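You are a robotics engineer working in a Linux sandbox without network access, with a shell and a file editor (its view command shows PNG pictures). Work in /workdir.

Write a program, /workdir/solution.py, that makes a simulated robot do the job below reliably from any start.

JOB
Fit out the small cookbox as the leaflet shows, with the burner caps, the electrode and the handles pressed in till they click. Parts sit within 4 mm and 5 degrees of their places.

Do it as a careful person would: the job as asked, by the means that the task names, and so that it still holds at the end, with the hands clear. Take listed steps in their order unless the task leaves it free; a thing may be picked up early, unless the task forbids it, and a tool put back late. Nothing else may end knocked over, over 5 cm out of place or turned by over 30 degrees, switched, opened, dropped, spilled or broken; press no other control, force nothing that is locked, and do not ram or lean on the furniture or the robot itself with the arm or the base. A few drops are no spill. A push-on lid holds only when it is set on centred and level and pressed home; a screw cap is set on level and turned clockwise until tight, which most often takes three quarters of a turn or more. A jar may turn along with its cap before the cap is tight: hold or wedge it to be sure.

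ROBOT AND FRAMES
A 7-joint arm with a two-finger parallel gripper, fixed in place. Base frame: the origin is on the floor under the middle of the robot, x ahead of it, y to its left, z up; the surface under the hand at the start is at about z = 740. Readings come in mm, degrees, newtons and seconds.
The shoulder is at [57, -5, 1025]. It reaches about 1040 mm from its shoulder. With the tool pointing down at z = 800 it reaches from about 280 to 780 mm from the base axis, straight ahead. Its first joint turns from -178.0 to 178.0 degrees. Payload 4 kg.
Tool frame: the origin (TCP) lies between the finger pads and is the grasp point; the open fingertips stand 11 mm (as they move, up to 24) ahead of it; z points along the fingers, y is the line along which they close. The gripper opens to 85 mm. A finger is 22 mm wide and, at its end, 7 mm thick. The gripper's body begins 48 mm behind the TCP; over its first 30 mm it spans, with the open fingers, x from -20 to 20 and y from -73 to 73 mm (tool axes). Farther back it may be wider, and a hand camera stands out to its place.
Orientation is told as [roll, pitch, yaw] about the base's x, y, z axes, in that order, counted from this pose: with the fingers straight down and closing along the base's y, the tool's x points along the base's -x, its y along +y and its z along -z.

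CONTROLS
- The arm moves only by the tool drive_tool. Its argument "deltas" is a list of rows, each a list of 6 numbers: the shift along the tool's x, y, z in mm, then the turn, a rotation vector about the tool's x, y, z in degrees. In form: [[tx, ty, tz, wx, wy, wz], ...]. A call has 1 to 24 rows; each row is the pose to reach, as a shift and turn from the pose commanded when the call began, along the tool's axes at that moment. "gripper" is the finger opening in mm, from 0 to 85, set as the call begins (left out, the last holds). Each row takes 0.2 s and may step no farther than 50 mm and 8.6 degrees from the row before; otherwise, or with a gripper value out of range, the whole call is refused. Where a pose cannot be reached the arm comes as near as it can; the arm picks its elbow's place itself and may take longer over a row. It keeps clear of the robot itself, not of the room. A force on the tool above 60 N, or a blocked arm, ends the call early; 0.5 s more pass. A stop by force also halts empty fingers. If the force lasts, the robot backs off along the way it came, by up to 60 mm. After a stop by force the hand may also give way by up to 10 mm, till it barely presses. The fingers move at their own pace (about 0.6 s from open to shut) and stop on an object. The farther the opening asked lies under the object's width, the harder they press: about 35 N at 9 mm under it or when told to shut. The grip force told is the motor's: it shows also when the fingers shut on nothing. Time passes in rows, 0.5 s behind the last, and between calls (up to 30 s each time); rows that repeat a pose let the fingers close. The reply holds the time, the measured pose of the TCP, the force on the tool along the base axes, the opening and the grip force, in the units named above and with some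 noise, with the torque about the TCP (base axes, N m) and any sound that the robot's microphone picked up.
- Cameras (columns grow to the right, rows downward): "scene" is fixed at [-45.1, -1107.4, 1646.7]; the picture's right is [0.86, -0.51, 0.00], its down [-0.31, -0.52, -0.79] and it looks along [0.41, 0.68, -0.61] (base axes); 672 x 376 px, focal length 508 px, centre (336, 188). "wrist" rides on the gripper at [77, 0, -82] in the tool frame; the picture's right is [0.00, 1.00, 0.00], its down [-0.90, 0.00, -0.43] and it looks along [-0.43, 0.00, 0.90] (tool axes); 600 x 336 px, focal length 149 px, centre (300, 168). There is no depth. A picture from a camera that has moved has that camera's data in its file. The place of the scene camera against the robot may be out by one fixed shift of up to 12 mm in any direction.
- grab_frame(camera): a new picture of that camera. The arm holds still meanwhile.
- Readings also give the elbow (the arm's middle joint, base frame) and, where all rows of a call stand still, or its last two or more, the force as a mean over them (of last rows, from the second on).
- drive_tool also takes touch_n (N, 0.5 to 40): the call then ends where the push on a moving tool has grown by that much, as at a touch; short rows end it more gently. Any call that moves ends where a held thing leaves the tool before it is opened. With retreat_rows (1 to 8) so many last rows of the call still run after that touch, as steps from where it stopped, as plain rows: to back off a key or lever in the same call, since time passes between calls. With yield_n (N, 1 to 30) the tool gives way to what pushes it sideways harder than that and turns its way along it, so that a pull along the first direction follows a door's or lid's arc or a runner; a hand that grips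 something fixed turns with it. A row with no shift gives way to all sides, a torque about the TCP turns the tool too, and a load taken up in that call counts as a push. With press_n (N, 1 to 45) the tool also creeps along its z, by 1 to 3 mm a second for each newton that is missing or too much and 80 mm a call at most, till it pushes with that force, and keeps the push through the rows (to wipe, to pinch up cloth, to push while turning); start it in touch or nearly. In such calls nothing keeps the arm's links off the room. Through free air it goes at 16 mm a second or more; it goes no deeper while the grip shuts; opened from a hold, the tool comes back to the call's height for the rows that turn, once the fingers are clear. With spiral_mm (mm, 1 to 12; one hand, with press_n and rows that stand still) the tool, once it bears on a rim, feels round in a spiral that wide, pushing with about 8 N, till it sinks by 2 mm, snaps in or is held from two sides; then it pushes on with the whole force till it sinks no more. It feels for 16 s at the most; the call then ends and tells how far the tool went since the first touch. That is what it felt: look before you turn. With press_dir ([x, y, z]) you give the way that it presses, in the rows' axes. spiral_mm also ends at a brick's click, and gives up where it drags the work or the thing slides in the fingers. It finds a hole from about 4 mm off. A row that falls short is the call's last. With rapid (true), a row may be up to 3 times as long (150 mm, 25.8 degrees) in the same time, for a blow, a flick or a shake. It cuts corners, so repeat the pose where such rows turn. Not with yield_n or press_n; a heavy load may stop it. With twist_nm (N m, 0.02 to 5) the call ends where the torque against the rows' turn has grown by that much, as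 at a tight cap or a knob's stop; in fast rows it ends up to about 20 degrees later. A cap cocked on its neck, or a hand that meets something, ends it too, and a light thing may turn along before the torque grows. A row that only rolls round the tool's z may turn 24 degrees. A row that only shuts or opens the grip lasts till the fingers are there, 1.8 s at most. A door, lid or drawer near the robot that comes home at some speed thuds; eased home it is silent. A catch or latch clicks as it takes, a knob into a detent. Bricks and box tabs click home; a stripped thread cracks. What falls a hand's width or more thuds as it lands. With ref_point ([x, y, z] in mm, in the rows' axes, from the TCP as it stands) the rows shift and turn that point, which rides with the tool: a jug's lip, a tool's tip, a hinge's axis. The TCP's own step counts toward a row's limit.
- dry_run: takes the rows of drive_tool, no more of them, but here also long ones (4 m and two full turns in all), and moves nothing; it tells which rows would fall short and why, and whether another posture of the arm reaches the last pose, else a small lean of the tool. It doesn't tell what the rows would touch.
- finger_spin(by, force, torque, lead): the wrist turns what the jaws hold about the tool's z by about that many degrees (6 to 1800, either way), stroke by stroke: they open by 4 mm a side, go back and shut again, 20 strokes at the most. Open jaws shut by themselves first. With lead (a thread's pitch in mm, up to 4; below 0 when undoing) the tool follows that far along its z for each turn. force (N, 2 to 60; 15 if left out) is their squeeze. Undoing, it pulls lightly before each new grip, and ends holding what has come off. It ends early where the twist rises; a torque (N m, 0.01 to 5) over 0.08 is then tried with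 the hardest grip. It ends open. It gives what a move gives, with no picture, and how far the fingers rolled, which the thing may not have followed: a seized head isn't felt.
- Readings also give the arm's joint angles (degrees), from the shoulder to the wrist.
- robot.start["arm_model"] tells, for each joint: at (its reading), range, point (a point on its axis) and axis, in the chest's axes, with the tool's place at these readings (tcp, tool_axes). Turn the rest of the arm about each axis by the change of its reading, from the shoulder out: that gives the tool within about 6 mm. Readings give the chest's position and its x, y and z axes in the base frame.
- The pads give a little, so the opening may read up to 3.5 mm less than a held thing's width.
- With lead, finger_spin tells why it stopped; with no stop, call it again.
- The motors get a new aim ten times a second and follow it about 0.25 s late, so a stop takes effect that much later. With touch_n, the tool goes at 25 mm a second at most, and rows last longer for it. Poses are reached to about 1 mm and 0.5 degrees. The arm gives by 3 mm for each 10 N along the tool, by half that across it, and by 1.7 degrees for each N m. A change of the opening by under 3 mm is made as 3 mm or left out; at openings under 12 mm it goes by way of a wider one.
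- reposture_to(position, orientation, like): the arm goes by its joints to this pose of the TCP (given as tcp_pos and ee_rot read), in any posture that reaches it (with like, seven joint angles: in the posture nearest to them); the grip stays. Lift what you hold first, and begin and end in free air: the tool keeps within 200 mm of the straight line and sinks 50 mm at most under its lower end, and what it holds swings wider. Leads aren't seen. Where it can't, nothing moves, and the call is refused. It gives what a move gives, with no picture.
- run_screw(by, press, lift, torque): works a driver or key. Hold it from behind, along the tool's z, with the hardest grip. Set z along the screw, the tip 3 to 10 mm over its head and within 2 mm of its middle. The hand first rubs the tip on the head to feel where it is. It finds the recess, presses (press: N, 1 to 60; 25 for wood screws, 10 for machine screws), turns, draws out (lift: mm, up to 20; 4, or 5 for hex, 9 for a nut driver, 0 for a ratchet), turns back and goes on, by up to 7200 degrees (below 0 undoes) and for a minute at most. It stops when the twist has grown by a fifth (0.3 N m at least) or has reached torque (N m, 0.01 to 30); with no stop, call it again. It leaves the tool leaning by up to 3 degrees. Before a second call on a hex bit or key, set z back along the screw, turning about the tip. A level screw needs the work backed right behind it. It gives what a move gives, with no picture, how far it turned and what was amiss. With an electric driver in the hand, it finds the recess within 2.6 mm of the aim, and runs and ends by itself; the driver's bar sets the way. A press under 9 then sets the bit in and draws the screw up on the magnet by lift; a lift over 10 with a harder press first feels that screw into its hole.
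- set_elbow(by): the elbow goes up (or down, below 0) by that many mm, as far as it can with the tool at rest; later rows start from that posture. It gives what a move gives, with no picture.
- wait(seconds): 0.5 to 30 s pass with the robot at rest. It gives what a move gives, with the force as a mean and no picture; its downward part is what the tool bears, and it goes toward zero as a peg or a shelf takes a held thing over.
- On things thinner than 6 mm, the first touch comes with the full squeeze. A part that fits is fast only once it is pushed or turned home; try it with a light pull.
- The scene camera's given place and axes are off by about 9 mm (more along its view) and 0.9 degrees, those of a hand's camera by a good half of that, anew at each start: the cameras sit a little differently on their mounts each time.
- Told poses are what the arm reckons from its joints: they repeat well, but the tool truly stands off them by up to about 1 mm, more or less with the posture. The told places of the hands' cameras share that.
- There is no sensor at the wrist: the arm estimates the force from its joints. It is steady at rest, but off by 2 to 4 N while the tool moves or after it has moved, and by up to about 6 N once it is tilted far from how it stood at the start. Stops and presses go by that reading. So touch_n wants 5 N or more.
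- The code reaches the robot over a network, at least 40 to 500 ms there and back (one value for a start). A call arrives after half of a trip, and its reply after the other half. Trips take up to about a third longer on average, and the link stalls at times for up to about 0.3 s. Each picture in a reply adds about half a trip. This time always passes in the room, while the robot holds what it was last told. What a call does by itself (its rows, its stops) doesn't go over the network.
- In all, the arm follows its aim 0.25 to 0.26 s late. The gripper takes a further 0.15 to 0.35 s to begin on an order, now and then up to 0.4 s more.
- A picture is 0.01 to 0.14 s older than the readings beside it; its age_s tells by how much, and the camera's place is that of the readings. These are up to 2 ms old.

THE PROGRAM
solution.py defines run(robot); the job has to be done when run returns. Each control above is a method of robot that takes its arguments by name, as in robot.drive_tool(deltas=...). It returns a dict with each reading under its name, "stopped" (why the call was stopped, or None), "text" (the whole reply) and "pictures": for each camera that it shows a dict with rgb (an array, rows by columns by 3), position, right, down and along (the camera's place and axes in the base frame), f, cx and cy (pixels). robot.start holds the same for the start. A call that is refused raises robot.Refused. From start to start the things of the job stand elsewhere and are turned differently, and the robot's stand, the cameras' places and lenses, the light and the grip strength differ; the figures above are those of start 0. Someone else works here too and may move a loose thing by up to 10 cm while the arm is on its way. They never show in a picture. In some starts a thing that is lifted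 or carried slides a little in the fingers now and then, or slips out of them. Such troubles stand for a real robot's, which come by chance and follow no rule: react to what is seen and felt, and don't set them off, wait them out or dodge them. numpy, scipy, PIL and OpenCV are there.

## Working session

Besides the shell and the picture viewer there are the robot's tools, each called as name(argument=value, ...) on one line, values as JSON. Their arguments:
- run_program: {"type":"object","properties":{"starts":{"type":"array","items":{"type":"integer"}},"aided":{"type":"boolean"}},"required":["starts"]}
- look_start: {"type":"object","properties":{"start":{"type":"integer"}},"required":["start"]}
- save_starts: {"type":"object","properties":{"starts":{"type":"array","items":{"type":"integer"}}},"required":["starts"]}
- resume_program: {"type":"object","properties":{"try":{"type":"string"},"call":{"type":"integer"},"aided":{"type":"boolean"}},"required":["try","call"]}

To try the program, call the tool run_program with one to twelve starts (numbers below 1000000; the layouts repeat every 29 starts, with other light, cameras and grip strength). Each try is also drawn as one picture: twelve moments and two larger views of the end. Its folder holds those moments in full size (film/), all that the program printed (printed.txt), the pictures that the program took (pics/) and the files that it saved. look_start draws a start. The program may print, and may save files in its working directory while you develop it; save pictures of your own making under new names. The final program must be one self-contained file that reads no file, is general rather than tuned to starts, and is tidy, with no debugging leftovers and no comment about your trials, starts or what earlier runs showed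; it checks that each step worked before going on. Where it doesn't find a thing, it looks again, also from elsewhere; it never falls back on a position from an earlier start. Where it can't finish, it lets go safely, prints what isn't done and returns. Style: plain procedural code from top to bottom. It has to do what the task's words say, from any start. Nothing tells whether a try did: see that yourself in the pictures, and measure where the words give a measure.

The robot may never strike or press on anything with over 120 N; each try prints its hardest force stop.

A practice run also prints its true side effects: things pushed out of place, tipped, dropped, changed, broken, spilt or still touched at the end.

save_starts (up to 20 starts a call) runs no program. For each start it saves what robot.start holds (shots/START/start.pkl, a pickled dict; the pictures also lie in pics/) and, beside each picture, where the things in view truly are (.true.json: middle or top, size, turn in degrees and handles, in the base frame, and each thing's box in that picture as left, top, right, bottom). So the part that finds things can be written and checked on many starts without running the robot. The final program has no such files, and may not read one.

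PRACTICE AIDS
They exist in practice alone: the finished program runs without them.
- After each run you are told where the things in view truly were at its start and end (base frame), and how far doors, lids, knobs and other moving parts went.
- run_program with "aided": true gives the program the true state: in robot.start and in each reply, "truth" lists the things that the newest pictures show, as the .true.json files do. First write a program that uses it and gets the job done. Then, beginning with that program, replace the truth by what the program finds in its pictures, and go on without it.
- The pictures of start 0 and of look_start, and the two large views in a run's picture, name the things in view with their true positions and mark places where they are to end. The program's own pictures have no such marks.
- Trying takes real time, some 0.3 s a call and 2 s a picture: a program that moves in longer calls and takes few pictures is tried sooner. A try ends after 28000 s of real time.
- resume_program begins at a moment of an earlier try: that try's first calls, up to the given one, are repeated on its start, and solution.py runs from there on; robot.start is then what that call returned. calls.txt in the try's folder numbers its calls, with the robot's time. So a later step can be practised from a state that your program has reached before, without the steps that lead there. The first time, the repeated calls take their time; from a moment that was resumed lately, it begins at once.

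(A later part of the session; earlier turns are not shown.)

```bash
cd /workdir && sed -n 1,520p solution.py
```

```text
"""Fits out the small cookbox: burners, caps, tube, electrode, tents, grates and handles.

Poses are 4x4 matrices in the base frame; lengths are in mm and angles in degrees.
"""
from functools import cache
from itertools import product
from types import SimpleNamespace

import cv2
import numpy as np
from numpy.linalg import inv, norm
from scipy.ndimage import map_coordinates
from scipy.spatial import ConvexHull
from scipy.spatial.transform import Rotation

S = SimpleNamespace()                       # all that is known about the robot and the table

DOWN = np.diag([-1.0, 1.0, -1.0, 1.0])      # fingers straight down, closing along y
UPPER_ARM, FOREARM, HAND = 420.8, 314.4, 309.5
CONTRAST = np.array([[0.33, 1.5, 0], [0.34, -1.5, -1.5], [0.33, 0, 1.5]])      # rgb to light, red, blue
CELL = 2
PLAN = np.moveaxis(np.mgrid[-420:420:CELL, -680:680:CELL, :1][..., 0], 0, -1)    # map cells around the cookbox
POSE_NOISE = np.diag(np.square([0.35, 0.35, 0.35, 0.2, 0.2, 0.2]))


# ---------------------------------------------------------------- poses

def shift(x=0.0, y=0.0, z=0.0):
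    pose = np.eye(4)
    pose[:3, 3] = x, y, z
    return pose


def turn(x=0.0, y=0.0, z=0.0):
    """The rotation by this rotation vector."""
    pose = np.eye(4)
    pose[:3, :3] = cv2.Rodrigues(np.radians([x, y, z], dtype=float))[0]
    return pose


def rotvec(pose):
    return Rotation.from_matrix(pose[..., :3, :3]).as_rotvec(degrees=True)


def apply(pose, points):
    """Points carried by one pose or by a stack of poses."""
    points = np.asarray(points, float)
    place = pose[..., :3, 3] if points.ndim == 1 else pose[..., None, :3, 3]
    return points @ np.swapaxes(pose[..., :3, :3], -1, -2) + place


def nudged(pose, step):
    """The pose shifted by step[:3] and turned in place by step[3:], in the outer axes."""
    result = turn(*step[3:]) @ pose
    result[:3, 3] = pose[:3, 3] + step[:3]
    return result


def between(start, end):
    """The step that nudges one pose into the other."""
    return np.r_[end[:3, 3] - start[:3, 3], rotvec(end @ inv(start))]


def around(pose, axes=np.eye(4), **ranges):
    """A stack of poses near this one: x, y, z shift along the axes, roll, pitch, yaw turn about them.

    Each range is (extent either way, step).
    """
    values = [np.arange(-extent, extent + step / 2, step)
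              for extent, step in (ranges.get(name, (0, 1)) for name in ("x", "y", "z", "roll", "pitch", "yaw"))]
    shifts, turns = (np.array(list(product(*three))) @ axes[:3, :3].T for three in (values[:3], values[3:]))
    poses = np.repeat([turn(*angles) @ pose for angles in turns], len(shifts), axis=0)
    poses[:, :3, 3] = pose[:3, 3] + np.tile(shifts, (len(turns), 1))
    return poses


def wrapped(angle):
    return (angle + 180) % 360 - 180


def unit(vectors):
    return vectors / np.maximum(norm(vectors, axis=-1, keepdims=True), 1e-9)


def lean_and_yaw(pose):
    """Splits a rotation into a yaw followed by a lean about a level axis."""
    axis = np.cross([0, 0, 1], pose[:3, 2])
    lean = unit(axis) * np.degrees(np.arctan2(norm(axis), pose[2, 2]))
    level = turn(*-lean) @ pose
    return lean, np.degrees(np.arctan2(level[1, 0], level[0, 0]))


# ---------------------------------------------------------------- the arm

def bearing(points):
    """Direction and level distance from the shoulder."""
    d = np.asarray(points)[..., :2] - S.shoulder[:2]
    return np.degrees(np.arctan2(d[..., 1], d[..., 0])), norm(d, axis=-1)


def posture(poses):
    """For tool poses, with the elbow up: the wrist's distance, its bend, how much of that is downward, and its roll."""
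    along = poses[:, :3, 2]
    wrist = poses[:, :3, 3] - HAND * along - S.shoulder
    span = norm(wrist, axis=1)
    fold = (span ** 2 + FOREARM ** 2 - UPPER_ARM ** 2) / (2 * span * FOREARM)
    slope = np.arcsin(wrist[:, 2] / span) - np.arccos(np.clip(fold, -1, 1))
    outward = unit(wrist * [1, 1, 0])
    forearm = outward * np.cos(slope)[:, None] + np.outer(np.sin(slope), [0, 0, 1])
    bend = np.degrees(np.arccos(np.clip((forearm * along).sum(1), -1, 1)))
    side = np.cross([0, 0, 1], outward)
    hinge = np.cross(forearm, along)
    crook = (hinge * side).sum(1)
    hinge = hinge + 0.5 * side
    roll = np.degrees(np.arctan2((hinge * poses[:, :3, 0]).sum(1), -(hinge * poses[:, :3, 1]).sum(1)))
    return span, bend, crook, roll


def arm_cost(poses):
    """How awkward tool poses are; infinite where they are out of reach."""
    span, bend, crook, roll = posture(poses)
    cost = (roll / 160) ** 2 + np.maximum(abs(roll) - 150, 0) / 4 + np.maximum(bend - 103, 0) / 4
    cost += np.maximum(span - 705, 0) / 10 + np.maximum(275 - span, 0) / 12 + 6 * np.maximum(0.35 - crook, 0)
    return np.where((span > 251) & (span < 727) & (bend < 113) & (crook > 0.1), cost, np.inf)


def read(reply, aim=None):
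    """Takes in a reply and updates the estimate of the pose that the arm is commanded to."""
    S.reply = reply
    S.tool = shift(*reply["tcp_pos"])
    S.tool[:3, :3] = Rotation.from_euler("xyz", reply["ee_rot"], degrees=True).as_matrix()
    S.tool = S.tool @ DOWN
    S.gap = reply["finger_gap"]
    S.heard += " ".join(line for line in reply["text"].splitlines() if line.startswith("heard"))
    miss = np.zeros(6) if aim is None else between(aim, S.tool)
    if aim is None or reply["stopped"] or norm(miss[:3]) > 6 or norm(miss[3:]) > 3:
        S.aim, S.doubt = S.tool, POSE_NOISE
        return False
    lever = np.eye(6)
    lever[:3, 3:] = np.radians(np.cross(np.eye(3), aim[:3, 3] - S.aim[:3, 3]).T)
    doubt = lever @ S.doubt @ lever.T + 0.01 * POSE_NOISE
    gain = doubt @ inv(doubt + POSE_NOISE * (1 + (norm(reply["ft_force"]) / 6) ** 4))
    S.aim, S.doubt = nudged(aim, gain @ miss), doubt - gain @ doubt
    return True


def rows_for(poses):
    steps = [inv(S.aim) @ pose for pose in poses]
    return [np.r_[step[:3, 3], rotvec(step)].tolist() for step in steps]


def drive(poses, **options):
    """Runs through the poses, one per row unless they lie too far apart. True if the arm got to the last of them."""
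    poses = [pose for start, end in zip([S.aim, *poses], poses) for pose in line(start, end)]
    for first in range(0, len(poses), 24):
        part = poses[first:first + 24]
        if not read(S.robot.drive_tool(deltas=rows_for(part), **options), part[-1]):
            return False
    return True


def line(start, end, step=40.0):
    change = between(start, end)
    count = int(max(norm(change[:3]) / step, norm(change[3:]) / 7)) + 1
    return [nudged(start, change * (k + 1) / count) for k in range(count)]


def move(goal, step=40.0, **options):
    return drive(line(S.aim, goal, step), **options)


def set_gap(gap):
    drive([S.aim] * 2, gripper=float(np.clip(gap, 0, 85)))


def swing(start, goal):
    """Poses from start to goal that turn the hand the way round that its last joint allows."""
    (lean0, yaw0), (lean1, yaw1) = lean_and_yaw(start @ DOWN), lean_and_yaw(goal @ DOWN)
    middle0, middle1 = (bearing(apply(pose, [0, 0, -HAND]))[0] - 180 for pose in (start, goal))
    roll = S.reply["joint angles"][6]
    yaw0 = middle0 + roll + wrapped(yaw0 - middle0 - roll)
    yaw1 = middle1 + wrapped(yaw1 - middle1)
    way = goal[:3, 3] - start[:3, 3]
    count = int(max(norm(way) / 38, np.hypot(yaw1 - yaw0, norm(lean1 - lean0)) / 6.8)) + 1
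    nearest = min(260, bearing(start[:3, 3])[1], bearing(goal[:3, 3])[1])
    poses = []
    for part in np.arange(1, count + 1) / count:
        place = start[:3, 3] + part * way
        out = place[:2] - S.shoulder[:2]
        place[:2] += unit(out) * max(0, nearest - norm(out))
        lean, yaw = lean0 + part * (lean1 - lean0), yaw0 + part * (yaw1 - yaw0)
        poses.append(shift(*place) @ turn(*lean) @ turn(z=yaw) @ DOWN)
    return poses


# ---------------------------------------------------------------- shapes, as unions of convex solids

def block(x0, x1, y0, y1, z0, z1):
    return np.array(list(product((x0, x1), (y0, y1), (z0, z1))), float)


def ring(x, y, radius, z, sides=20):
    angles = np.arange(sides) * 2 * np.pi / sides
    return np.c_[x + radius * np.cos(angles), y + radius * np.sin(angles), np.full(sides, z)]


def oblong(x0, x1, y0, y1, z):
    return np.array([[x0, y0, z], [x1, y0, z], [x1, y1, z], [x0, y1, z]], float)


def post(x, y, radius, z0, z1):
    return np.r_[ring(x, y, radius, z0), ring(x, y, radius, z1)]


def rod(y, z, radius, x0, x1):
    return post(y, z, radius, x0, x1)[:, [2, 0, 1]]


def rounded(corners, radius):
    ball = np.concatenate([ring(0, 0, np.cos(a), np.sin(a), 12) for a in np.radians(range(-90, 91, 30))])
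    core = corners - radius * np.sign(corners - corners.mean(0))
    return np.unique((core[:, None] + radius * ball).reshape(-1, 3).round(6), axis=0)


def make_shape(solids, marks=(), spacing=2.5):
    """Face planes, edge samples and skin samples of solids; marks are outlines on upward faces."""
    planes, edges, skin = [], [], []
    for corners in solids:
        hull = ConvexHull(corners)
        normals = hull.equations[:, :3]
        planes.append(np.unique(hull.equations.round(5), axis=0))
        for i, triangle in enumerate(corners[hull.simplices]):
            n = int(np.ptp(triangle, axis=0).max() / spacing) + 1
            a, b = np.triu_indices(n + 1)
            skin.append(np.c_[a, b - a, n - b] @ triangle / n)
            edges += [(*np.delete(triangle, k, 0), normals[i], normals[j])
                      for k, j in enumerate(hull.neighbors[i]) if j > i and normals[i] @ normals[j] < 0.9999]
    for mark in marks:
        edges += [(a, b, (0, 0, 1), (0, 0, 0.5)) for a, b in zip(mark, np.roll(mark, 1, 0))]
    samples = []
    for a, b, left, right in edges:
        n = max(1, int(norm(b - a) / spacing))
        samples += [(a + (b - a) * (k + 0.5) / n, (b - a) / n, left, right) for k in range(n)]
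    points, along, left, right = np.array(samples).swapaxes(0, 1)
    corners = np.concatenate(solids)
    skin = np.concatenate([corners, points, *skin])
    skin = skin[np.unique((skin / spacing / 1.5).round(), axis=0, return_index=True)[1]]
    return SimpleNamespace(solids=solids, planes=planes, corners=corners, skin=skin, points=points, along=along,
                           left=left, right=right, sharp=(left * right).sum(1) < 0.8,
                           radius=norm(corners, axis=1).max())


def box_shape():
    """The cookbox: origin on the table under its middle, x to its back, y to its left."""
    solids = [block(-108.7, 108.7, -139.7, 139.7, 12.2, 14.6), post(-42.1, 0, 9.7, 14, 26.2)]
    marks = [ring(-42.1, 0, 3.8, 26.2)]
    for s in (1, -1):
        solids += [block(s * 104.3, s * 108.7, -139.7, 139.7, 12.2, 90.2),      # walls
                   block(-108.7, 108.7, s * 135.3, s * 139.7, 12.2, 90.2),
                   rod(s * 106.5, 90.2, 2.05, -139.7, 139.7)[:, [1, 0, 2]],     # rim
                   rod(s * 137.4, 90.2, 2.05, -108.7, 108.7),
                   block(-36, 36, s * 139.7, s * 166.1, 67.8, 77.4),            # handle bracket
                   block(s * 87.7, s * 104.3, -135.3, 135.3, 48.5, 53),         # tent ledge
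                   block(-104.3, 104.3, s * 128.2, s * 135.3, 75.6, 81),        # grate ledges
                   block(s * 99.7, s * 104.3, -135.3, 135.3, 75.6, 81),
                   block(57.3, 80.2, s * 60.5, s * 83.7, 14, 35.1),             # post and peg
                   post(68.5, s * 72, 2.2, 35, 48.5),
                   block(-75.9, -68.3, s * 59, s * 85, 14, 25.2),               # beds of cradle and fork
                   block(12.5, 27.3, s * 33.2, s * 38.8, 14, 29.7)]
        marks.append(oblong(-25.2, 25.2, s * 152, s * 158.4, 77.4))
        for t in (1, -1):
            solids += [block(-75.9, -68.3, s * 72 + t * 13.1, s * 72 + t * 17.7, 14, 41.6),
                       block(19.9 + t * 7.4, 19.9 + t * 11.7, s * 33.2, s * 38.8, 14, 39)]
            solids += [block(s * 89.4, s * 104.3, t * y - 1.5, t * y + 1.5, 52, 60.7) for y in (25.2, 46.8, 97.3)]
    return make_shape(solids, marks, 4)


@cache
def hand_shape(gap):
    """The gripper with its linkage, camera and wrist, in the tool frame."""
    half, tip = gap / 2, fingertip(gap)
    crank = np.arcsin(37 / 57.5) - np.arcsin((half - 5.7) / 57.5)
    inner, outer = (half + 7.5, tip - 44.5), (half + 25.5, tip - 51)
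    knuckle = (30.6 + 31.5 * np.cos(crank) + 3.8 * np.sin(crank), -83.5 + 31.5 * np.sin(crank) - 3.8 * np.cos(crank))
    links = (([inner, (half + 6, tip - 22)], 5.5, 8), ([inner, outer], 5.5, 13.5),
             ([inner, (13.2, -77.5)], 6, 19.5), ([outer, knuckle, (30.6, -83.5)], 6.5, 13.5))
    finger = [block(-11, 11, half, half + 7.5, tip - 38, tip)]
    finger += [np.concatenate([rod(y, z, radius, -width, width) for y, z in joints]) for joints, radius, width in links]
    body = [np.r_[oblong(-22, 22, -14, 14, -56), post(0, 0, 39, -66, -150)],
            post(0, 0, 48, -150, -350), block(40, 98, -22, 22, -73, -135)]
    return make_shape(finger + [solid * [1, -1, 1] for solid in finger] + body, spacing=4)


def pads_shape(gap):
    """The finger pads as the camera sees them, with their rounded tips and the brackets behind them."""
    half, tip = gap / 2, fingertip(gap)
    ends = [post(x, tip - 4.5, 4.5, half, half + 6.5)[:, [0, 2, 1]] for x in (-6.5, 6.5)]
    finger = [np.concatenate([*ends, oblong(-11, 11, half, half + 6.5, tip - 37)]),
              np.r_[oblong(-8, 8, half + 6, half + 8, tip - 11),
                    block(-8, 8, half + 6, half + 12.5, tip - 19, tip - 44)]]
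    return make_shape(finger + [solid * [1, -1, 1] for solid in finger], spacing=1.5)


def fingertip(gap):
    """How far the fingertips stand ahead of the TCP."""
    return np.sqrt(57.5 ** 2 - (gap / 2 - 5.7) ** 2) - 33


def crossing(planes, origins, ways):
    """Where lines enter and leave a convex solid; they miss it where entry lies beyond exit."""
    rate = ways @ planes[:, :3].T
    at = -(origins @ planes[:, :3].T + planes[:, 3] + 0.05) / np.where(abs(rate) < 1e-9, 1e-9, rate)
    return np.where(rate < -1e-9, at, -1e9).max(-1), np.where(rate < -1e-9, 1e9, at).min(-1)


SHAPES = {
    "box": box_shape(),
    "burner": make_shape(
        [np.r_[rod(0, 0, 11.4, -81, -57), rod(0, 0, 9, -83, -52.2)],
         np.r_[rod(0, 0, 8.3, -52.5, 46), rod(0, 0, 3.7, 56, 56)],
         block(52, 82.2, -11, 11, -1, 1.8)], [ring(70.8, 0, 3.5, 1.8)]),
    "cap": make_shape([np.r_[post(0, 0, 7.75, -8.6, 7.5), ring(0, 0, 6.9, 9)]]),
    "tube": make_shape([block(-58, 58, -5.6, 5.6, -6.7, 6.8)]),
    "electrode": make_shape(
        [np.r_[post(0, 0, 6.9, -10.5, 9.6), ring(0, 0, 5.1, 12.9)],
         post(0, 0, 3.6, -19.7, -10), post(0, 0, 1, 12, 20)]),
    "tent": make_shape(
        [np.array([(x, s * y, z) for x in (-96.8, 96.8) for y, z in ((0, 12.3), (0, 10.5), (21.8, -2.8), (21.8, -4.6))])
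         for s in (1, -1)] + [block(-96.8, 96.8, s * 20.3, s * 21.8, -12.1, -2.8) for s in (1, -1)]),
    "grate": make_shape(
        [block(s * 97.7, s * 102.2, -66.3, 66.3, -4.6, 4.1) for s in (1, -1)]
        + [block(-97.7, 97.7, y - 2.3, y + 2.3, -4.6, 4.1) for y in 25.6 * np.arange(-2.5, 3)], spacing=4),
    "handle": make_shape(
        [rounded(block(-44.7, 44.7, -9.8, 9.8, -5.6, 16.6), 4.8), block(-25, 25, -1.6, 1.6, -16.7, -5)]),
    "handle rack": make_shape(
        [block(-158, 158, -22.3, 22.3, 0, 17.2)], [oblong(x - 26, x + 26, -2.9, 2.9, 17.2) for x in (-81.7, 77.5)], 4),
    "burner rack": make_shape(
        [block(-63, 63, -45.5, 45.5, 0, 4.2)] + [block(x - 5, x + 5, -45.5, 45.5, 4, 10) for x in (-47, 37)]
        + [block(x - 5, x + 5, *y, 4, 20.5) for x in (-47, 37) for y in ((-45.5, -36.5), (-17.3, 17.3), (36.5, 45.5))]),
}
SHELL = make_shape([block(-110, 110, -141, 141, 5, 92), block(-36, 36, -167, 167, 67, 78)], spacing=50)
ON_SIDE = shift(z=10) @ turn(x=90)

# For each kind: how many there are, their colour and the height at which it shows best, how far off
# their height may be, the fit that is beyond doubt, and the ways in which they come to rest.
KINDS = {kind: SimpleNamespace(count=count, colour=colour, height=height, rise=rise, sure=sure, rests=rests)
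         for kind, count, colour, height, rise, sure, rests in (
    ("grate", 2, "black", 6, 0.02, 0.36, [shift(z=5)]),
    ("tent", 3, "glossy", 6, 0.02, 0.44, [shift(z=12.4), shift(z=10) @ turn(x=145), shift(z=10) @ turn(x=-145)]),
    ("burner", 2, "steel", 15, 4.5, 0.33, [shift(z=10.5) @ turn(z=yaw) @ turn(y=0.8) for yaw in (0, 180)]),
    ("handle", 2, "black", 15, 4.5, 0.48, [shift(z=17), ON_SIDE, turn(z=180) @ ON_SIDE, shift(z=17) @ turn(x=180)]),
    ("handle rack", 1, "wood", 15, 0.02, 0.3, [turn(z=yaw) for yaw in (0, 180)]),
    ("burner rack", 1, "wood", 6, 0.02, 0.27, [turn(z=yaw) for yaw in range(0, 360, 90)]),
    ("tube", 1, "copper", 6, 4.5, 0.35, [shift(z=7)]),
    ("cap", 2, "brass", 6, 4.5, 0.35,
     [shift(z=8.75)] + [shift(z=-2) @ turn(z=yaw) @ ON_SIDE for yaw in range(0, 180, 45)]),
    ("electrode", 1, "white", 30, 4.5, 0.24,
     [shift(z=20)] + [shift(z=-3) @ turn(z=yaw) @ ON_SIDE for yaw in range(0, 360, 45)]))}

# The steps of the leaflet: each kind's places in the cookbox, and the turn after which a part is the same again.
LEAFLET = {"burner": ([shift(-2.2, y, 37.8) for y in (72, -72)], 360),
           "cap": ([shift(68.5, y, 48) for y in (72, -72)], 30),
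           "tube": ([shift(19.9, 0, 37.8) @ turn(z=90)], 180),
           "electrode": ([shift(-42.1, 0, 37)], 30),
           "tent": ([shift(0, y, 66) for y in (0, 72, -72)], 180),
           "grate": ([shift(0, y, 86.9) for y in (67.5, -67.5)], 180),
           "handle": ([shift(0, y, 83) for y in (155.2, -155.2)], 180)}

# The parts that click, and how far over their seats the press begins.
CLICKING = {"cap": 3, "electrode": 3, "handle": 4}


# ---------------------------------------------------------------- pictures

def make_thing(kind, pose):
    return SimpleNamespace(kind=kind, shape=SHAPES[kind], pose=pose, seat=None, score=0)


def without(things, left_out):
    return [thing for thing in things if not any(thing is other for other in left_out)]


def best_of(things):
    return max(things, key=lambda thing: thing.score)


def make_view(picture):
    told = shift(*picture["position"])
    told[:3, :3] = Rotation.from_matrix(np.c_[picture["right"], picture["down"], picture["along"]]).as_matrix()
    return SimpleNamespace(told=told, tool=S.tool, gap=S.gap, focal=picture["f"], clear=None,
                           middle=np.array([picture["cx"], picture["cy"]]) - 0.5,
                           rgb=cv2.GaussianBlur(picture["rgb"].astype(np.float32), (0, 0), 0.6))


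def photo():
    view = make_view(S.robot.grab_frame(camera="wrist")["pictures"]["wrist"])
    mask_hand(view)
    return view


def project(view, points):
    """Pixel places of points; those behind the camera land far outside the picture."""
    seen = apply(inv(view.told @ S.mount), points)
    depth = seen[..., 2:]
    return np.where(depth > 5, view.focal * seen[..., :2] / np.maximum(depth, 5) + view.middle, -999)


def sample(image, pixels, method=cv2.INTER_LINEAR):
    """Values of an image at pixel places."""
    count = pixels.size // 2
    values = cv2.remap(image, np.resize(pixels.astype(np.float32), (count // 256 + 1, 256, 2)), None, method)
    return values.reshape(-1, *image.shape[2:])[:count].reshape(pixels.shape[:-1] + image.shape[2:])


def paint(image, pixels, value, margin=0):
    """Fills the convex hull of some pixel places, widened by a margin."""
    outline = cv2.convexHull(pixels.round().astype(np.int32))
    cv2.fillConvexPoly(image, outline, value)
    cv2.polylines(image, [outline], True, value, max(1, 2 * margin))


def mask_hand(view):
    """Notes which pixels of a view the gripper leaves clear."""
    view.clear = np.zeros(view.rgb.shape[:2], np.uint8)
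    view.clear[3:-3, 3:-3] = 1
    for solid in hand_shape(round(view.gap)).solids[:-2]:
        pixels = project(view, apply(view.tool, np.maximum(solid, [-99, -99, -72])))
        paint(view.clear, pixels[pixels[:, 1] > 0], 0, 2)


def in_sight(view, points, others):
    """Which points lie in the picture and are hidden neither by the gripper nor by other things."""
    seen = sample(view.clear, project(view, points), cv2.INTER_NEAREST) > 0
    for other in others:
        local = apply(inv(other.pose), points[seen])
        ways = unit((inv(other.pose) @ view.told @ S.mount)[:3, 3] - local)
        near = np.flatnonzero(norm(np.cross(local, ways), axis=1) < other.shape.radius)
        free = np.ones(len(local), bool)
        for planes in other.shape.planes:
            enter, leave = crossing(planes, local[near], ways[near])
            hit = np.maximum(enter, 0.3) < leave
            free[near[hit]], near = False, near[~hit]
        seen[seen] = free
    return seen


# ---------------------------------------------------------------- fitting shapes to edges

def shown_edges(thing, view, others, outline):
    """Indices of the edge samples that a view shows; with outline, only those against the background."""
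    shape = thing.shape
    ways = unit((inv(thing.pose) @ view.told @ S.mount)[:3, 3] - shape.points)
    left, right = (ways * shape.left).sum(1) > 0, (ways * shape.right).sum(1) > 0
    index = np.flatnonzero((left != right) | (left & right & shape.sharp & (not outline)))
    for planes in shape.planes if outline else ():
        enter, leave = crossing(planes, shape.points[index], ways[index])
        index = index[enter > leave]
    return index[in_sight(view, apply(thing.pose, shape.points[index]), [thing, *others])]


def match_edges(thing, view, index, reach):
    """Looks across each edge sample for the picture's edge, up to reach pixels away.

    Gives the points, the pixels by which they move per mm, the offsets found and their weights.
    """
    points = apply(thing.pose, thing.shape.points[index])
    pixels = project(view, points)
    rates = project(view, points[:, None] + 0.01 * np.eye(3)) * 100 - 100 * pixels[:, None]
    along = np.einsum("ni,nij->nj", thing.shape.along[index] @ thing.pose[:3, :3].T, rates)
    length, along = norm(along, axis=1), unit(along)
    across = along[:, ::-1] * [1, -1]
    steps = np.arange(-reach - 1, reach + 1.01, 0.5)
    lines = pixels[:, None] + steps[:, None] * across[:, None]
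    strips = [sample(view.rgb, lines + side * along[:, None], cv2.INTER_CUBIC) / S.table_colour @ CONTRAST
              for side in (-0.7, 0.7)]
    profile = (strips[0] + strips[1]) / 2
    slope = norm(profile[:, 2:] - profile[:, :-2], axis=2)
    before, here, after = slope[:, :-2], slope[:, 1:-1], slope[:, 2:]
    askew = norm(strips[0] - strips[1], axis=2)[:, 2:-2]
    light = np.maximum(profile[:, 2:-2, 0], 0) + 0.15
    strength = (here > before) * (here >= after) * (here - 0.5 * askew) / light
    best = np.arange(len(index)), (strength * light ** 0.6 * np.exp(-1.1 * (steps[2:-2] / reach) ** 2)).argmax(1)
    fine = 0.25 * (before - after)[best] / np.minimum((before - 2 * here + after)[best], -1e-6)
    return SimpleNamespace(points=points, rates=np.einsum("nij,nj->ni", rates, across),
                           length=np.minimum(length, 4) / 2,
                           offsets=steps[2:-2][best[1]] + np.clip(fine, -0.25, 0.25),
                           weights=np.clip((strength[best] - 0.025) / 0.12, 0, 1))


def fit(thing, views, spread, reaches=(3, 2, 1.5), others=(), axes=np.eye(4), trust=0):
    """Moves a thing till its edges match the views, and returns the share of them that is borne out.

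    spread tells how far it may be off, as shifts along and turns about the given axes.
    With trust, the camera mount is corrected too, and the views count that much toward it.
    """
    prior = np.diag(1 / np.square([*spread, *[1e-4] * 6]))
    if trust:
        prior[6:, 6:] = S.mount_certainty / trust
    moved = np.zeros(12)
    for reach in reaches:
        rows, matches = [], []
        for view in views:
            index = shown_edges(thing, view, others, reach > 3)
            if len(index):
                match, lens = match_edges(thing, view, index, reach), view.told @ S.mount
                swings = [np.radians(np.cross(match.points - pose[:3, 3], match.rates)) for pose in (thing.pose, lens)]
                rows.append(np.c_[match.rates @ axes[:3, :3], swings[0] @ axes[:3, :3],
                                  -match.rates @ lens[:3, :3], -swings[1] @ lens[:3, :3]])
                matches.append((match.offsets, match.weights, match.length))
        if not rows:
            return 0.0
        rows, (offsets, weights, length) = np.concatenate(rows), np.concatenate(matches, axis=1)
        step = np.zeros(12)
        for scale in reach * np.array([1, 0.6, 0.4, 0.3, 0.25, 0.25, 0.25]):
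            weighted = rows.T * weights * length / (1 + ((offsets - rows @ step) / scale) ** 2)
            step = np.linalg.solve(weighted @ rows + prior, weighted @ offsets - prior @ moved)
        moved += step
        thing.pose = nudged(thing.pose, (step[:6].reshape(2, 3) @ axes[:3, :3].T).ravel())
        S.mount = S.mount @ nudged(np.eye(4), step[6:] * bool(trust))
    if trust:
```

```bash
cd /workdir && sed -n 520,960p solution.py
```

```text
    if trust:
        S.mount_certainty = trust * inv(inv(weighted @ rows + prior)[6:, 6:])
    return np.average(weights * np.exp(-((offsets - rows @ step) / 0.9) ** 2), weights=length)


def edge_merit(thing, views, poses, others=(), outline=True, reach=1.5):
    """For poses near a thing's own, how much contrast the views show across its edges, up to reach pixels away."""
    merit = np.zeros(len(poses))
    for view in views:
        index = shown_edges(thing, view, others, outline)
        stride = len(index) // (150 if outline else 400) + 1
        if len(index):
            points, along = thing.shape.points[index[::stride]], thing.shape.along[index[::stride]]
            pixels = project(view, apply(poses, points))
            across = unit(project(view, apply(poses, points + along)) - pixels)[..., ::-1] * [reach, -reach]
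            left, right = (sample(view.rgb, pixels + side) / S.table_colour @ CONTRAST for side in (across, -across))
            contrast = norm(left - right, axis=2) / (left[..., 0] + right[..., 0] + 0.3)
            merit += (np.tanh(4 * contrast) * sample(view.clear, pixels, cv2.INTER_NEAREST)).sum(1)
    return merit


def scan(thing, views, poses, others=(), outline=True):
    """Puts a thing at whichever of these nearby poses lays its edges best on those of the views."""
    merit = edge_merit(thing, views, poses, others, outline)
    thing.pose = poses[merit.argmax()] if merit.any() else thing.pose


def breed(thing, poses, merit, spreads, count):
    """Moves a thing to a pose of high merit, by scattering the best poses so far by each spread in turn."""
    levers = norm(thing.shape.corners[:, [[1, 2], [0, 2], [0, 1]]], axis=2).max(0)
    for spread in spreads:
        steps = np.tile(np.eye(4), (count, 1, 1))
        steps[:, :3, :3] = Rotation.from_rotvec(S.random.normal(0, spread, (count, 3)) / (levers + 8)).as_matrix()
        steps[:, :3, 3] = S.random.normal(0, spread, (count, 3)) * S.random.choice([0.2, 0.6, 1.5], (count, 3))
        poses = np.r_[poses, np.resize(poses, steps.shape) @ steps]
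        poses = poses[np.argsort(-merit(poses))[:count // 20]]
        thing.pose = poses[0]


def calibrate_on_fingers(views):
    """Finds how the camera sits on its mount from the open fingers, which stay put in all these views."""
    still = SimpleNamespace(**vars(views[0]))
    offsets = [between(inv(still.tool) @ still.told, inv(view.tool) @ view.told) for view in views]
    S.camera = nudged(inv(still.tool) @ still.told, np.mean(offsets, axis=0))
    still.told, still.clear = S.camera, np.ones_like(still.clear)
    still.rgb = np.percentile([view.rgb for view in views], 80, axis=0).astype(np.float32)
    pads = SimpleNamespace(shape=pads_shape(still.gap), pose=np.eye(4))
    links = SimpleNamespace(shape=make_shape(hand_shape(round(still.gap)).solids[3:9:5]), pose=np.eye(4))
    S.mount, S.mount_certainty = np.eye(4), np.diag(1 / np.square([5, 5, 6, 0.5, 0.5, 0.5]))
    scan(pads, [still], around(pads.pose, S.camera, x=(14, 2), y=(14, 2), z=(24, 3)), [links])
    scan(pads, [still], around(pads.pose, S.camera, x=(3, 1), y=(3, 1), z=(4, 1)), [links])
    S.mount, pads.pose = inv(pads.pose @ S.camera) @ S.camera, np.eye(4)
    return fit(pads, [still], [1e-4] * 6, (3, 2, 1.5, 1.5), [links], trust=4)


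# ---------------------------------------------------------------- finding things

def tints(rgb):
    """How much colours look like each material (0: not, 1: fully), judged against the table's colour."""
    red, light, blue = np.moveaxis(np.log((np.maximum(rgb, 0) + 8) / (S.table_colour + 8)), -1, 0)
    red, blue = red - light, blue - light
    shares = {"black": (-light - 0.35) / 0.55,
              "grey": np.minimum((blue - 0.02) / 0.06, (-light - 0.2) / 0.25),
              "steel": np.minimum((blue - 0.02) / 0.06, (light + 1.1) / 0.3),
              "white": np.minimum(blue / 0.09, (light + 0.6) / 0.3),
              "copper": (red + 0.3 * np.minimum(blue, 0) - 0.07) / 0.12,
              "brass": (-blue - red - 0.1) / 0.2,
              "wood": np.minimum((red - blue * np.clip(0.3 + 2.5 * light, 0.3, 0.8)) / 0.08, (0.7 - red + blue) / 0.1),
              "paper": (blue - 0.02) / 0.07,
              "card": (-blue - 0.14) / 0.07}
    shares["glossy"] = np.maximum(shares["black"], np.minimum(shares["steel"], 0.8))
    return {name: np.clip(share, -0.4, 1.4).astype(np.float32) for name, share in shares.items()}


def disc(radius):
    return cv2.getStructuringElement(cv2.MORPH_ELLIPSE, (2 * radius + 1, 2 * radius + 1))


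def on_plan(pose, points):
    """Column and row of points on the map of the table."""
    return (apply(inv(S.frame) @ pose, points) - PLAN[0, 0])[..., 1::-1] / CELL


def shell():
    """The cookbox as a plain solid, which is all that matters for things outside it."""
    return SimpleNamespace(shape=SHELL, pose=S.box.pose)


def in_box(pose):
    """Whether a place lies in the cookbox or on top of it."""
    x, y, z = abs(inv(S.box.pose) @ pose)[:3, 3]
    return x < 110 and y < (168 if z > 60 else 140)


def neighbours(thing):
    """The things that may hide this one."""
    near = [other for other in S.things if other is not thing
            and norm(other.pose[:3, 3] - thing.pose[:3, 3]) < other.shape.radius + thing.shape.radius + 30]
    return near + [S.box if in_box(thing.pose) else shell()]


def apart(one, other):
    """The width of the gap between two things."""
    points, others = (apply(thing.pose, thing.shape.skin[::4]) for thing in (one, other))
    return norm(points[:, None] - others, axis=2).min()


def overhead(views, height, farthest=700):
    """The map of the table at some height, as each cell's three best views show it, and where it is seen."""
    points = apply(S.frame, PLAN + [0, 0, height])
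    coarse = points[1::2, 1::2].reshape(-1, 3)
    weights = np.zeros((len(views) + 2, len(coarse)))
    for view, weight in zip(views, weights):
        ways = view.told[:3, 3] - coarse
        weight += ways[:, 2] / (ways * ways).sum(1)
        weight[weight < 1 / farthest] = 0
        weight[weight > 0] *= in_sight(view, coarse[weight > 0], [shell()])
    order = np.argsort(-weights, axis=0)[:3]
    weights = np.take_along_axis(weights, order, 0)
    order = np.where(weights[0] > 0, np.where(weights > 0.45 * weights[0], order, order[0]), -1)
    order = order.reshape(3, len(points) // 2, -1).repeat(2, 1).repeat(2, 2)
    colours = np.full((3, *points.shape), S.table_colour, np.float32)
    for k, view in enumerate(views):
        cells = np.nonzero(order == k)
        colours[cells] = sample(view.rgb, project(view, points[cells[1:]]))
    return colours, order[0] >= 0


def map_table(views):
    """Notes where the table top extends, and where tall things stand on it behind the cookbox."""
    colours = cv2.blur(overhead(views, 0)[0].mean(0), (3, 3))
    distant = cv2.blur(overhead(views, 0, 1500)[0].mean(0), (3, 3))
    x, y = PLAN[..., 0], PLAN[..., 1]
    along_x, along_y = (norm(step, axis=2) for step in np.gradient(np.log(colours + 8) @ CONTRAST, axis=(0, 1)))
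    front = x[(np.percentile(along_x, 35, axis=1) * (x[:, 0] < -130) * (x[:, 0] > -400)).argmax(), 0]
    ends = np.percentile(along_y[(x[:, 0] > front) & (x[:, 0] < 100)], 20, axis=0)
    right, left = (y[0, (ends * (side * y[0] > 450)).argmax()] for side in (-1, 1))
    S.inland = np.float32(np.min([x - front, y - right, left - y], axis=0))
    S.top = np.uint8(S.inland > 0)
    tall = np.zeros_like(S.top)
    for tint, size, margin in (tints(colours)["paper"], 33, 13), (tints(distant)["card"], 17, 25):
        patches = cv2.morphologyEx(np.uint8((tint > 0.5) & (x > 120)), cv2.MORPH_CLOSE, disc(2)) & S.top
        tall |= cv2.dilate(cv2.morphologyEx(patches, cv2.MORPH_OPEN, np.ones((size, size))), np.ones((3, margin)))
    depth = CELL * np.cumsum(np.maximum.accumulate(tall), axis=0, dtype=float)
    S.tall = np.where((y < right - 40) | (y > left + 40), 900, np.minimum(3 * depth, 270))


def best_matches(tint, free, room, shape, rest, count):
    """Spots in some room on the table where the top view of a shape covers a tint and has none around it."""
    size = int(shape.radius / CELL) + 6
    if shape.radius < 30:       # strips along walls and edges are no small parts
        strips = [cv2.morphologyEx(tint, cv2.MORPH_OPEN, np.ones(bar)) for bar in ((1, 25), (25, 1))]
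        tint = tint - np.max(strips, 0).clip(0)
    layers = np.float32([tint * free, free])
    best, best_yaw = np.zeros(tint.shape), np.zeros(tint.shape)
    for yaw in np.linspace(0, 180, int(shape.radius / 6) * 2 if shape.radius > 30 else 1, endpoint=False):
        inside = np.zeros((2 * size + 1, 2 * size + 1), np.float32)
        for solid in shape.solids:
            paint(inside, apply(turn(z=yaw) @ rest, solid)[:, 1::-1] / CELL + size, 1)
        rim = cv2.dilate(inside, disc(4)) - inside
        (fill, shown), (spill, beside) = ([cv2.filter2D(layer, -1, part / part.sum()) for layer in layers]
                                          for part in (inside, rim))
        score = (fill - shown * spill / (beside + 0.01)) * np.minimum(1.5 * beside, 1) * room
        best_yaw[score > best], best = yaw, np.maximum(score, best)
    spots = []
    while len(spots) < count and best.max() > 0.2:
        cell = np.unravel_index(best.argmax(), best.shape)
        spots.append(S.frame @ shift(*PLAN[cell]) @ turn(z=best_yaw[cell]))
        paint(best, on_plan(spots[-1] @ rest, shape.corners), 0, 3)
    return spots


def view_worth(thing, view):
    """The share of a thing that a view shows, over its distance in dm."""
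    skin = apply(thing.pose, thing.shape.skin[::len(thing.shape.skin) // 60 + 1])
    others = [other for other in neighbours(thing) if other.shape.radius > 150]
    return (100 * in_sight(view, skin, others) / norm(skin - view.told[:3, 3], axis=1)).mean()


def best_views(thing, views, least=0.11):
    worth = np.array([view_worth(thing, view) for view in views])
    return [views[k] for k in np.argsort(-worth)[:4] if worth[k] > least]


def colour_share(thing, views):
    """How well the colour of its kind fills a thing's outline."""
    colour, others = KINDS[thing.kind].colour, neighbours(thing)
    core = np.concatenate([solid.mean(0) + share * (solid - solid.mean(0))
                           for solid in thing.shape.solids for share in (0.2, 0.45, 0.7)])
    core, shares = apply(thing.pose, core), [0]
    for view in views:
        shares += list(tints(sample(view.rgb, project(view, core[in_sight(view, core, others)])))[colour])
    return np.clip(shares, 0, 1).mean()


def gleam(thing, views):
    """How well the upper side of a white thing stands out from its surroundings; its flanks mirror the table."""
    body = thing.shape.solids[0]
    core, shares = apply(thing.pose, body * [0.65, 0.65, 0.9]), []
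    top = core[core[:, 2] > np.percentile(core[:, 2], 75) - 0.1]
    for view in views:
        seen = in_sight(view, top, neighbours(thing))
        if seen.mean() > 0.5:
            inside = sample(view.rgb, project(view, top[seen]))
            outside = sample(view.rgb, cv2.convexHull(np.float32(project(view, apply(thing.pose, 1.7 * body)))))
            own, other = (np.log(rgb + 8) @ [[0, 0], [0, -13], [6, 13]] for rgb in (inside, outside[:, 0]))
            lead = np.percentile(own, 60, axis=0) - np.percentile(other, 75, axis=0)      # lighter, or bluer
            shares.append(np.clip([lead.max(), np.median(tints(inside)["white"])], 0, 1).prod())
    return np.mean(shares or [0])


def on_end(thing):
    """Whether a burner or the tube stands on end, where it mirrors the table and hardly shows its slots."""
    return thing.kind in ("burner", "tube") and abs(thing.pose[2, 0]) > 0.99


def refit(thing, views, rise=None, tilt=0.05):
    """Fits a thing that lies about right, and scores how well the views bear it out."""
    spread = (5, 5, rise or KINDS[thing.kind].rise, tilt, tilt, 5)
    support = fit(thing, views, spread, (3, 2, 1.5), neighbours(thing))
    colour = 0.8 if on_end(thing) else (gleam if thing.kind == "electrode" else colour_share)(thing, views)
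    toppled = {"handle": 1.15, "burner": 1}.get(thing.kind, 0.88)      # these two show fewer edges once they topple
    thing.score = support * colour / KINDS[thing.kind].sure * (1 if thing.pose[2, 2] > 0.5 else toppled)
    thing.score *= inland(thing.pose, [0, 0, 0]) > -5
    return thing


def settle(kind, spot, views):
    """The thing near this spot on the table, in whichever of its rests the views bear out best."""
    rise, swivel, rests = KINDS[kind].rise, min(20, 350 / SHAPES[kind].radius), KINDS[kind].rests
    ranges = dict(x=(15, 3), y=(9, 3), z=(rise, 4.5), yaw=(swivel, swivel / 2))
    if "rack" in kind:
        ranges, rests = dict(x=(54, 3), y=(4, 2)), [shift(y=y) @ rest for y in range(-30, 31, 10) for rest in rests]
        spot = spot @ turn(z=-wrapped(4 * lean_and_yaw(inv(S.frame) @ spot)[1]) / 4)
    tries = [make_thing(kind, spot @ shift(z=rise) @ rest) for rest in rests]
    views = best_views(tries[0], views)
    for thing in tries:
        scan(thing, views, around(thing.pose, spot, **ranges), neighbours(thing), outline="rack" not in kind)
    return best_of(refit(thing, views) for thing in [*tries, make_thing(kind, spot @ rests[0])])


def rules_out(thing, kind):
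    """Whether a thing is seen too well for one of some kind to be in its place; any dark edge may pass for a handle."""
    return thing.score > (0.45 if kind == "handle" else 0.7)


def update_things(views):
    """Checks the loose things that the views show well, and looks in them for those that are missing."""
    maps = cache(lambda height: overhead(views, height))
    for kind, facts in KINDS.items():
        fitted = sum(thing.kind == kind for thing in seated())
        S.things = without(S.things, sorted(loose(kind), key=lambda thing: -thing.score)[facts.count - fitted:])
        found = [thing for thing in loose(kind) if not in_box(thing.pose) and (kind in LEAFLET or thing.score < 1)
                 and best_views(thing, views, 0.3) and len(best_views(thing, views)) > 1]
        S.things = without(S.things, found)
        for thing, score in [(thing, thing.score) for thing in found]:
            if refit(thing, best_views(thing, views), 0.02).score > 0.65:
                thing.score = max(thing.score, min(score, 0.99))
        count = facts.count - sum(thing.kind == kind for thing in S.things)
        if sum(thing.score > 1 for thing in found) < count:
            colours, seen = maps(facts.height)
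            free = np.uint8(seen)
            for thing in S.things:
                if rules_out(thing, kind) and ("rack" not in thing.kind or "rack" in kind):
                    paint(free, on_plan(thing.pose, thing.shape.corners), 0, 0 if "rack" in kind else 2)
            room = S.top & cv2.erode(np.uint8(S.tall == 0), disc(3 + facts.height // 2))
            for thing in S.mistaken:
                if thing.kind == kind:
                    paint(room, on_plan(thing.pose, 0.3 * thing.shape.corners), 0, 5)
            tint = np.average(np.sort(tints(colours)[facts.colour], axis=0), 0, (2, 2, 1))
            for spot in best_matches(tint, free, room, SHAPES[kind], facts.rests[0], count + min(len(views), 7)):
                if sum(thing.score > (1 if kind in LEAFLET else 1.4) for thing in distinct(found)) < count:
                    found.append(settle(kind, spot, views))
        S.things += [thing for thing in distinct(found)[:count] if thing.score > 0.35]


def distinct(things):
    """These things, the best first, without those that take up the room of a better one or of the cookbox."""
    kept = []
    for thing in sorted(things, key=lambda thing: -thing.score):
        points = apply(thing.pose, 0.7 * thing.shape.skin[::5])
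        inside = np.zeros(len(points), bool)
        better = [other for other in S.things if rules_out(other, thing.kind) and "rack" not in other.kind + thing.kind
                  and other.score * other.shape.radius > 0.8 * thing.score * thing.shape.radius]
        for other in kept + better:
            inside |= (abs(apply(inv(other.pose), points)) < other.shape.corners.max(0) + [1, 1, 10]).all(1)
        sunk = (abs(apply(inv(S.box.pose @ shift(z=52)) @ thing.pose, thing.shape.skin)) < (106, 137, 38)).all(1)
        if inside.mean() < 0.3 and sunk.mean() < (0.3 if thing.kind in LEAFLET else 0.01):
            kept.append(thing)
    return kept


def slot_roll(part, views):
    """By how much a burner or the tube is rolled beyond its pose, going by its slots and the burner's tab."""
    rolls = np.arange(-180, 180, 5 if part.kind == "burner" else 90)
    along, others = np.arange(-42, 42, 0.75), neighbours(part)
    normals = np.c_[0 * rolls, -np.sin(np.radians(rolls)), np.cos(np.radians(rolls))]
    points = apply(part.pose, (9 if part.kind == "burner" else 7) * normals[:, None] + np.outer(along, [1, 0, 0]))
    waves = np.exp(2j * np.pi * np.outer(along, 1 / np.arange(4.4, 6.6, 0.1)))
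    merit = np.zeros(len(rolls))
    for view in views:
        facing = (unit(view.told[:3, 3] - points) * (normals @ part.pose[:3, :3].T)[:, None]).sum(2)
        weights = np.maximum(facing - 0.2, 0) * in_sight(view, points.reshape(-1, 3), others).reshape(facing.shape)
        light = np.log(sample(view.rgb, project(view, points)).mean(2) + 8)
        merit += abs((weights * (light - cv2.blur(light, (9, 1)))) @ waves).max(1) - 0.018 * weights.sum(1)
    if part.kind == "burner":
        tab = SimpleNamespace(shape=make_shape(part.shape.solids[-1:]), pose=part.pose)
        poses = around(part.pose, part.pose, x=(2, 2), y=(3, 1), z=(3, 1), roll=(180, 5))
        edges = edge_merit(tab, views, poses, others, reach=1).reshape(len(rolls) + 1, -1).max(1)[:-1]
        merit = np.tanh(merit) + merit / 15 + 10 * edges / (edges.max() + 5)
    return rolls[merit.argmax()]


def hole_end(cap, views):
    """Above 0 where the views show a cap's hole in the end that its pose has for the top."""
    votes = 0
    for view, end in product(views, (1, -1)):
        points = apply(cap.pose, np.r_[ring(0, 0, 1, 9.2 * end), ring(0, 0, 5, 9.2 * end)])
        facing = unit(view.told[:3, 3] - points[0]) @ cap.pose[:3, 2] * end
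        if facing > 0.3 and in_sight(view, points, neighbours(cap)).mean() > 0.9:
            middle, rim = np.median(np.log(sample(view.rgb, project(view, points))[:, 0] + 8).reshape(2, -1), axis=1)
            votes += end * facing * np.clip(rim - middle - 0.25, -0.25, 0.5)
    return votes


def turn_to_match(part, views):
    """Among the poses that give a part much the same outline, the one that its details bear out."""
    if part.kind in ("burner", "tube") and not on_end(part):
        part.pose = part.pose @ turn(x=slot_roll(part, views))
        refit(part, views, 2, 1 if part.kind == "burner" else 0.05)
    turns = {"burner": [turn(z=180)], "electrode": [turn(y=180)] if part.pose[2, 2] < 0.8 else [],
             "handle": [shift(z=5.5) @ turn(x=roll) @ shift(z=-5.5) for roll in (90, 180, 270)]}.get(part.kind, [])
    part = likeliest(part, [realign(make_thing(part.kind, part.pose @ way), views, 1) for way in turns])
    if (part.kind == "grate" and part.pose[2, 2] < 0) or (part.kind == "cap" and hole_end(part, views) > 0):
        part.pose = part.pose @ turn(y=180)
    if part.kind in ("cap", "electrode"):
        part.pose = part.pose @ turn(z=-np.degrees(np.arctan2(*part.pose[2, :2])))
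    return part


def realign(thing, views, tilt=0.05):
    """Refits a thing, and tries it further along its own axes, where repeated edges may have misled the fit."""
    refit(thing, views, 1 if tilt > 1 else None, tilt)
    length, width, _ = np.ptp(thing.shape.corners, axis=0)
    for ranges in (dict(x=(3, 1), y=(min(0.62 * width, 28), 1)),
                   dict(x=(length / (3 if width > 40 else 8), 1), y=(3, 1))):
        trial = make_thing(thing.kind, thing.pose)
        scan(trial, views, around(thing.pose, thing.pose, **ranges), neighbours(thing))
        if refit(trial, views, 1 if tilt > 1 else None, tilt).score > thing.score:
            thing.pose, thing.score = trial.pose, trial.score
    return thing


def polished(kind, pose, views, spreads=(4, 3, 2, 1.5, 1), count=600):
    """A part fitted from a pose that may be tilted any way and be off by about the first of these spreads."""
    thing = make_thing(kind, pose)
    others = neighbours(thing)
    for reach, part in (2.5, spreads[:-2]), (1.5, spreads[-2:]):
        breed(thing, [thing.pose], lambda poses: edge_merit(thing, views, poses, others, reach=reach), part, count)
    return refit(refit(thing, views, 3, 6), views, 3, 6)


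def steadiness(part):
    """1 where a part bears on something all around its middle; less where it would fall, or reaches into something."""
    points, sunk = apply(part.pose, part.shape.skin), max(-footing(part), 2.5)
    room = np.maximum(clearance(shift(), points[:, None]), 0)
    feet = cv2.convexHull(np.float32(points[room < room.min() + 2 + part.shape.radius / 40, :2]))
    overhang = -min(cv2.pointPolygonTest(feet, part.pose[:2, 3].tolist(), True), 0)
    fixed = np.concatenate([apply(inv(part.pose) @ thing.pose, thing.shape.skin) for thing in [S.box, *seated()]])
    fixed = fixed[(abs(fixed) < part.shape.corners.max(0)).all(1)]
    for planes in part.shape.planes:
        sunk = -(fixed @ planes[:, :3].T + planes[:, 3]).max(1).min(initial=-sunk)
    return np.clip(1.35 - sunk / 10 - room.min() / 20 - overhang / part.shape.radius, 0.4, 1)


def likeliest(part, rivals):
    """The fit of a part that is borne out best and would stay put; a rival has to be clearly better."""
    return max([part, *rivals], key=lambda thing: thing.score * steadiness(thing) * (1.06 if thing is part else 1))


def footing(part):
    """How far a part's lowest point lies over the table, or over the floor of the cookbox."""
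    lowest = min(apply(part.pose, part.shape.corners), key=lambda corner: corner[2])
    return lowest[2] - S.frame[2, 3] - (15 if in_box(part.pose) and in_box(shift(*lowest)) else 0.3)


def at_rest(part, views, rests):
    """The part fitted in each of these ways to rest on a level surface, about where it lies."""
    yaw = np.degrees(np.arctan2(part.pose[1, 0], part.pose[0, 0]))
    for rest in rests:
        thing = make_thing(part.kind, shift(*part.pose[:3, 3]) @ turn(z=yaw) @ turn(*rotvec(rest)))
        thing.pose = shift(z=-footing(thing) * (footing(thing) < 12)) @ thing.pose
        swivel = min(20, 350 / part.shape.radius)
        scan(thing, views, around(thing.pose, x=(12, 2), y=(12, 2), z=(3, 3), yaw=(swivel, swivel)), neighbours(thing))
        yield refit(refit(thing, views, 2), views, 2)


def changes(view, before):
    """A map of where a view of the cookbox differs from an earlier one from the same place."""
    pixels = (np.float32(project(seen, apply(seen.box, oblong(-100, 100, -100, 100, 50)))) for seen in (before, view))
    old = cv2.warpPerspective(before.rgb, cv2.getPerspectiveTransform(*pixels), view.clear.shape[::-1])
    new, old = (np.log(cv2.GaussianBlur(rgb, (0, 0), 0.7) + 10) @ CONTRAST for rgb in (view.rgb, old))
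    old += np.median(new - old, axis=(0, 1))
    return np.tanh(5 * norm(new - np.clip(new, cv2.erode(old, disc(1)), cv2.dilate(old, disc(1))), axis=2))


def hunt(kind, views, cues, place):
    """The best guess at a part that may lie any way near a place, from maps of where each view hints at it."""
    map_heights()
    corner = shift(*place[:2] - 200, S.frame[2, 3]) @ np.diag([5, 5, 5, 1])
    cells = apply(corner, np.moveaxis(np.mgrid[:81, :81, :30], 0, -1))
    space, free = np.full(cells.shape[:3], -0.6), clearance(shift(z=3), cells[..., None, :]) > 0
    free &= sample(S.top, on_plan(shift(), cells), cv2.INTER_NEAREST) > 0
    free &= in_box(shift(*place)) | (abs(apply(inv(S.box.pose), cells))[..., :2] > (110, 140)).any(-1)
    seen = np.array([in_sight(view, cells[free], [S.box, *S.things]) for view in views])
    hints = np.array([np.log(0.05 + 2 * sample(cue, project(view, cells[free]))) for view, cue in zip(views, cues)])
    space[free] = np.maximum((hints * seen).sum(0) / (seen.sum(0) + 1.5), -0.3) * np.where(seen.sum(0) > 1, 1, 0.3)
    best, rough, shape = make_thing(kind, shift(*place)), make_thing(kind, None), SHAPES[kind]
    core = 0.9 * S.random.choice(shape.skin, 150)

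    def filling(poses):
        return map_coordinates(space, apply(inv(corner) @ poses, core).T, order=1, cval=-0.6).mean(0)

    for _ in range(4):
        chance = np.maximum(space.ravel(), 0.001) ** 4
        poses = np.array([shift(*spot) @ turn(z=S.random.uniform(0, 360))
                          @ turn(*rotvec(S.random.choice(KINDS[kind].rests)))
                          for spot in S.random.choice(cells.reshape(-1, 3), 3000, p=chance / chance.sum())])
        breed(rough, poses, lambda poses: filling(poses) - poses[:, 2, 3] / 500,
              np.geomspace(2 + shape.radius / 10, 1.5, 14), 2000)
        level = rough.pose @ turn(x=np.degrees(np.arctan2(-rough.pose[2, 1], rough.pose[2, 2])))
        poses = [rough.pose @ turn(x=roll) for roll in (0, 180)]
        poses += [level @ turn(z=yaw) @ turn(x=roll)
                  for yaw in range(0, LEAFLET[kind][1], 180) for roll in range(0, 360, 45)]
        tries = [polished(kind, pose, views, (3, 2, 1.5, 1), 200)
                 for pose in poses if filling(pose) > filling(rough.pose) - 0.25]
        tries = sorted(tries, key=lambda thing: -thing.score)[:3]
        tries = [realign(best_of([thing, polished(kind, thing.pose, views)]), views, 3) for thing in tries]
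        for thing in tries:
            thing.score *= np.clip(0.7 + 2 * filling(thing.pose), 0, 1.1) * steadiness(thing)
        best = best_of([best, *tries])
```

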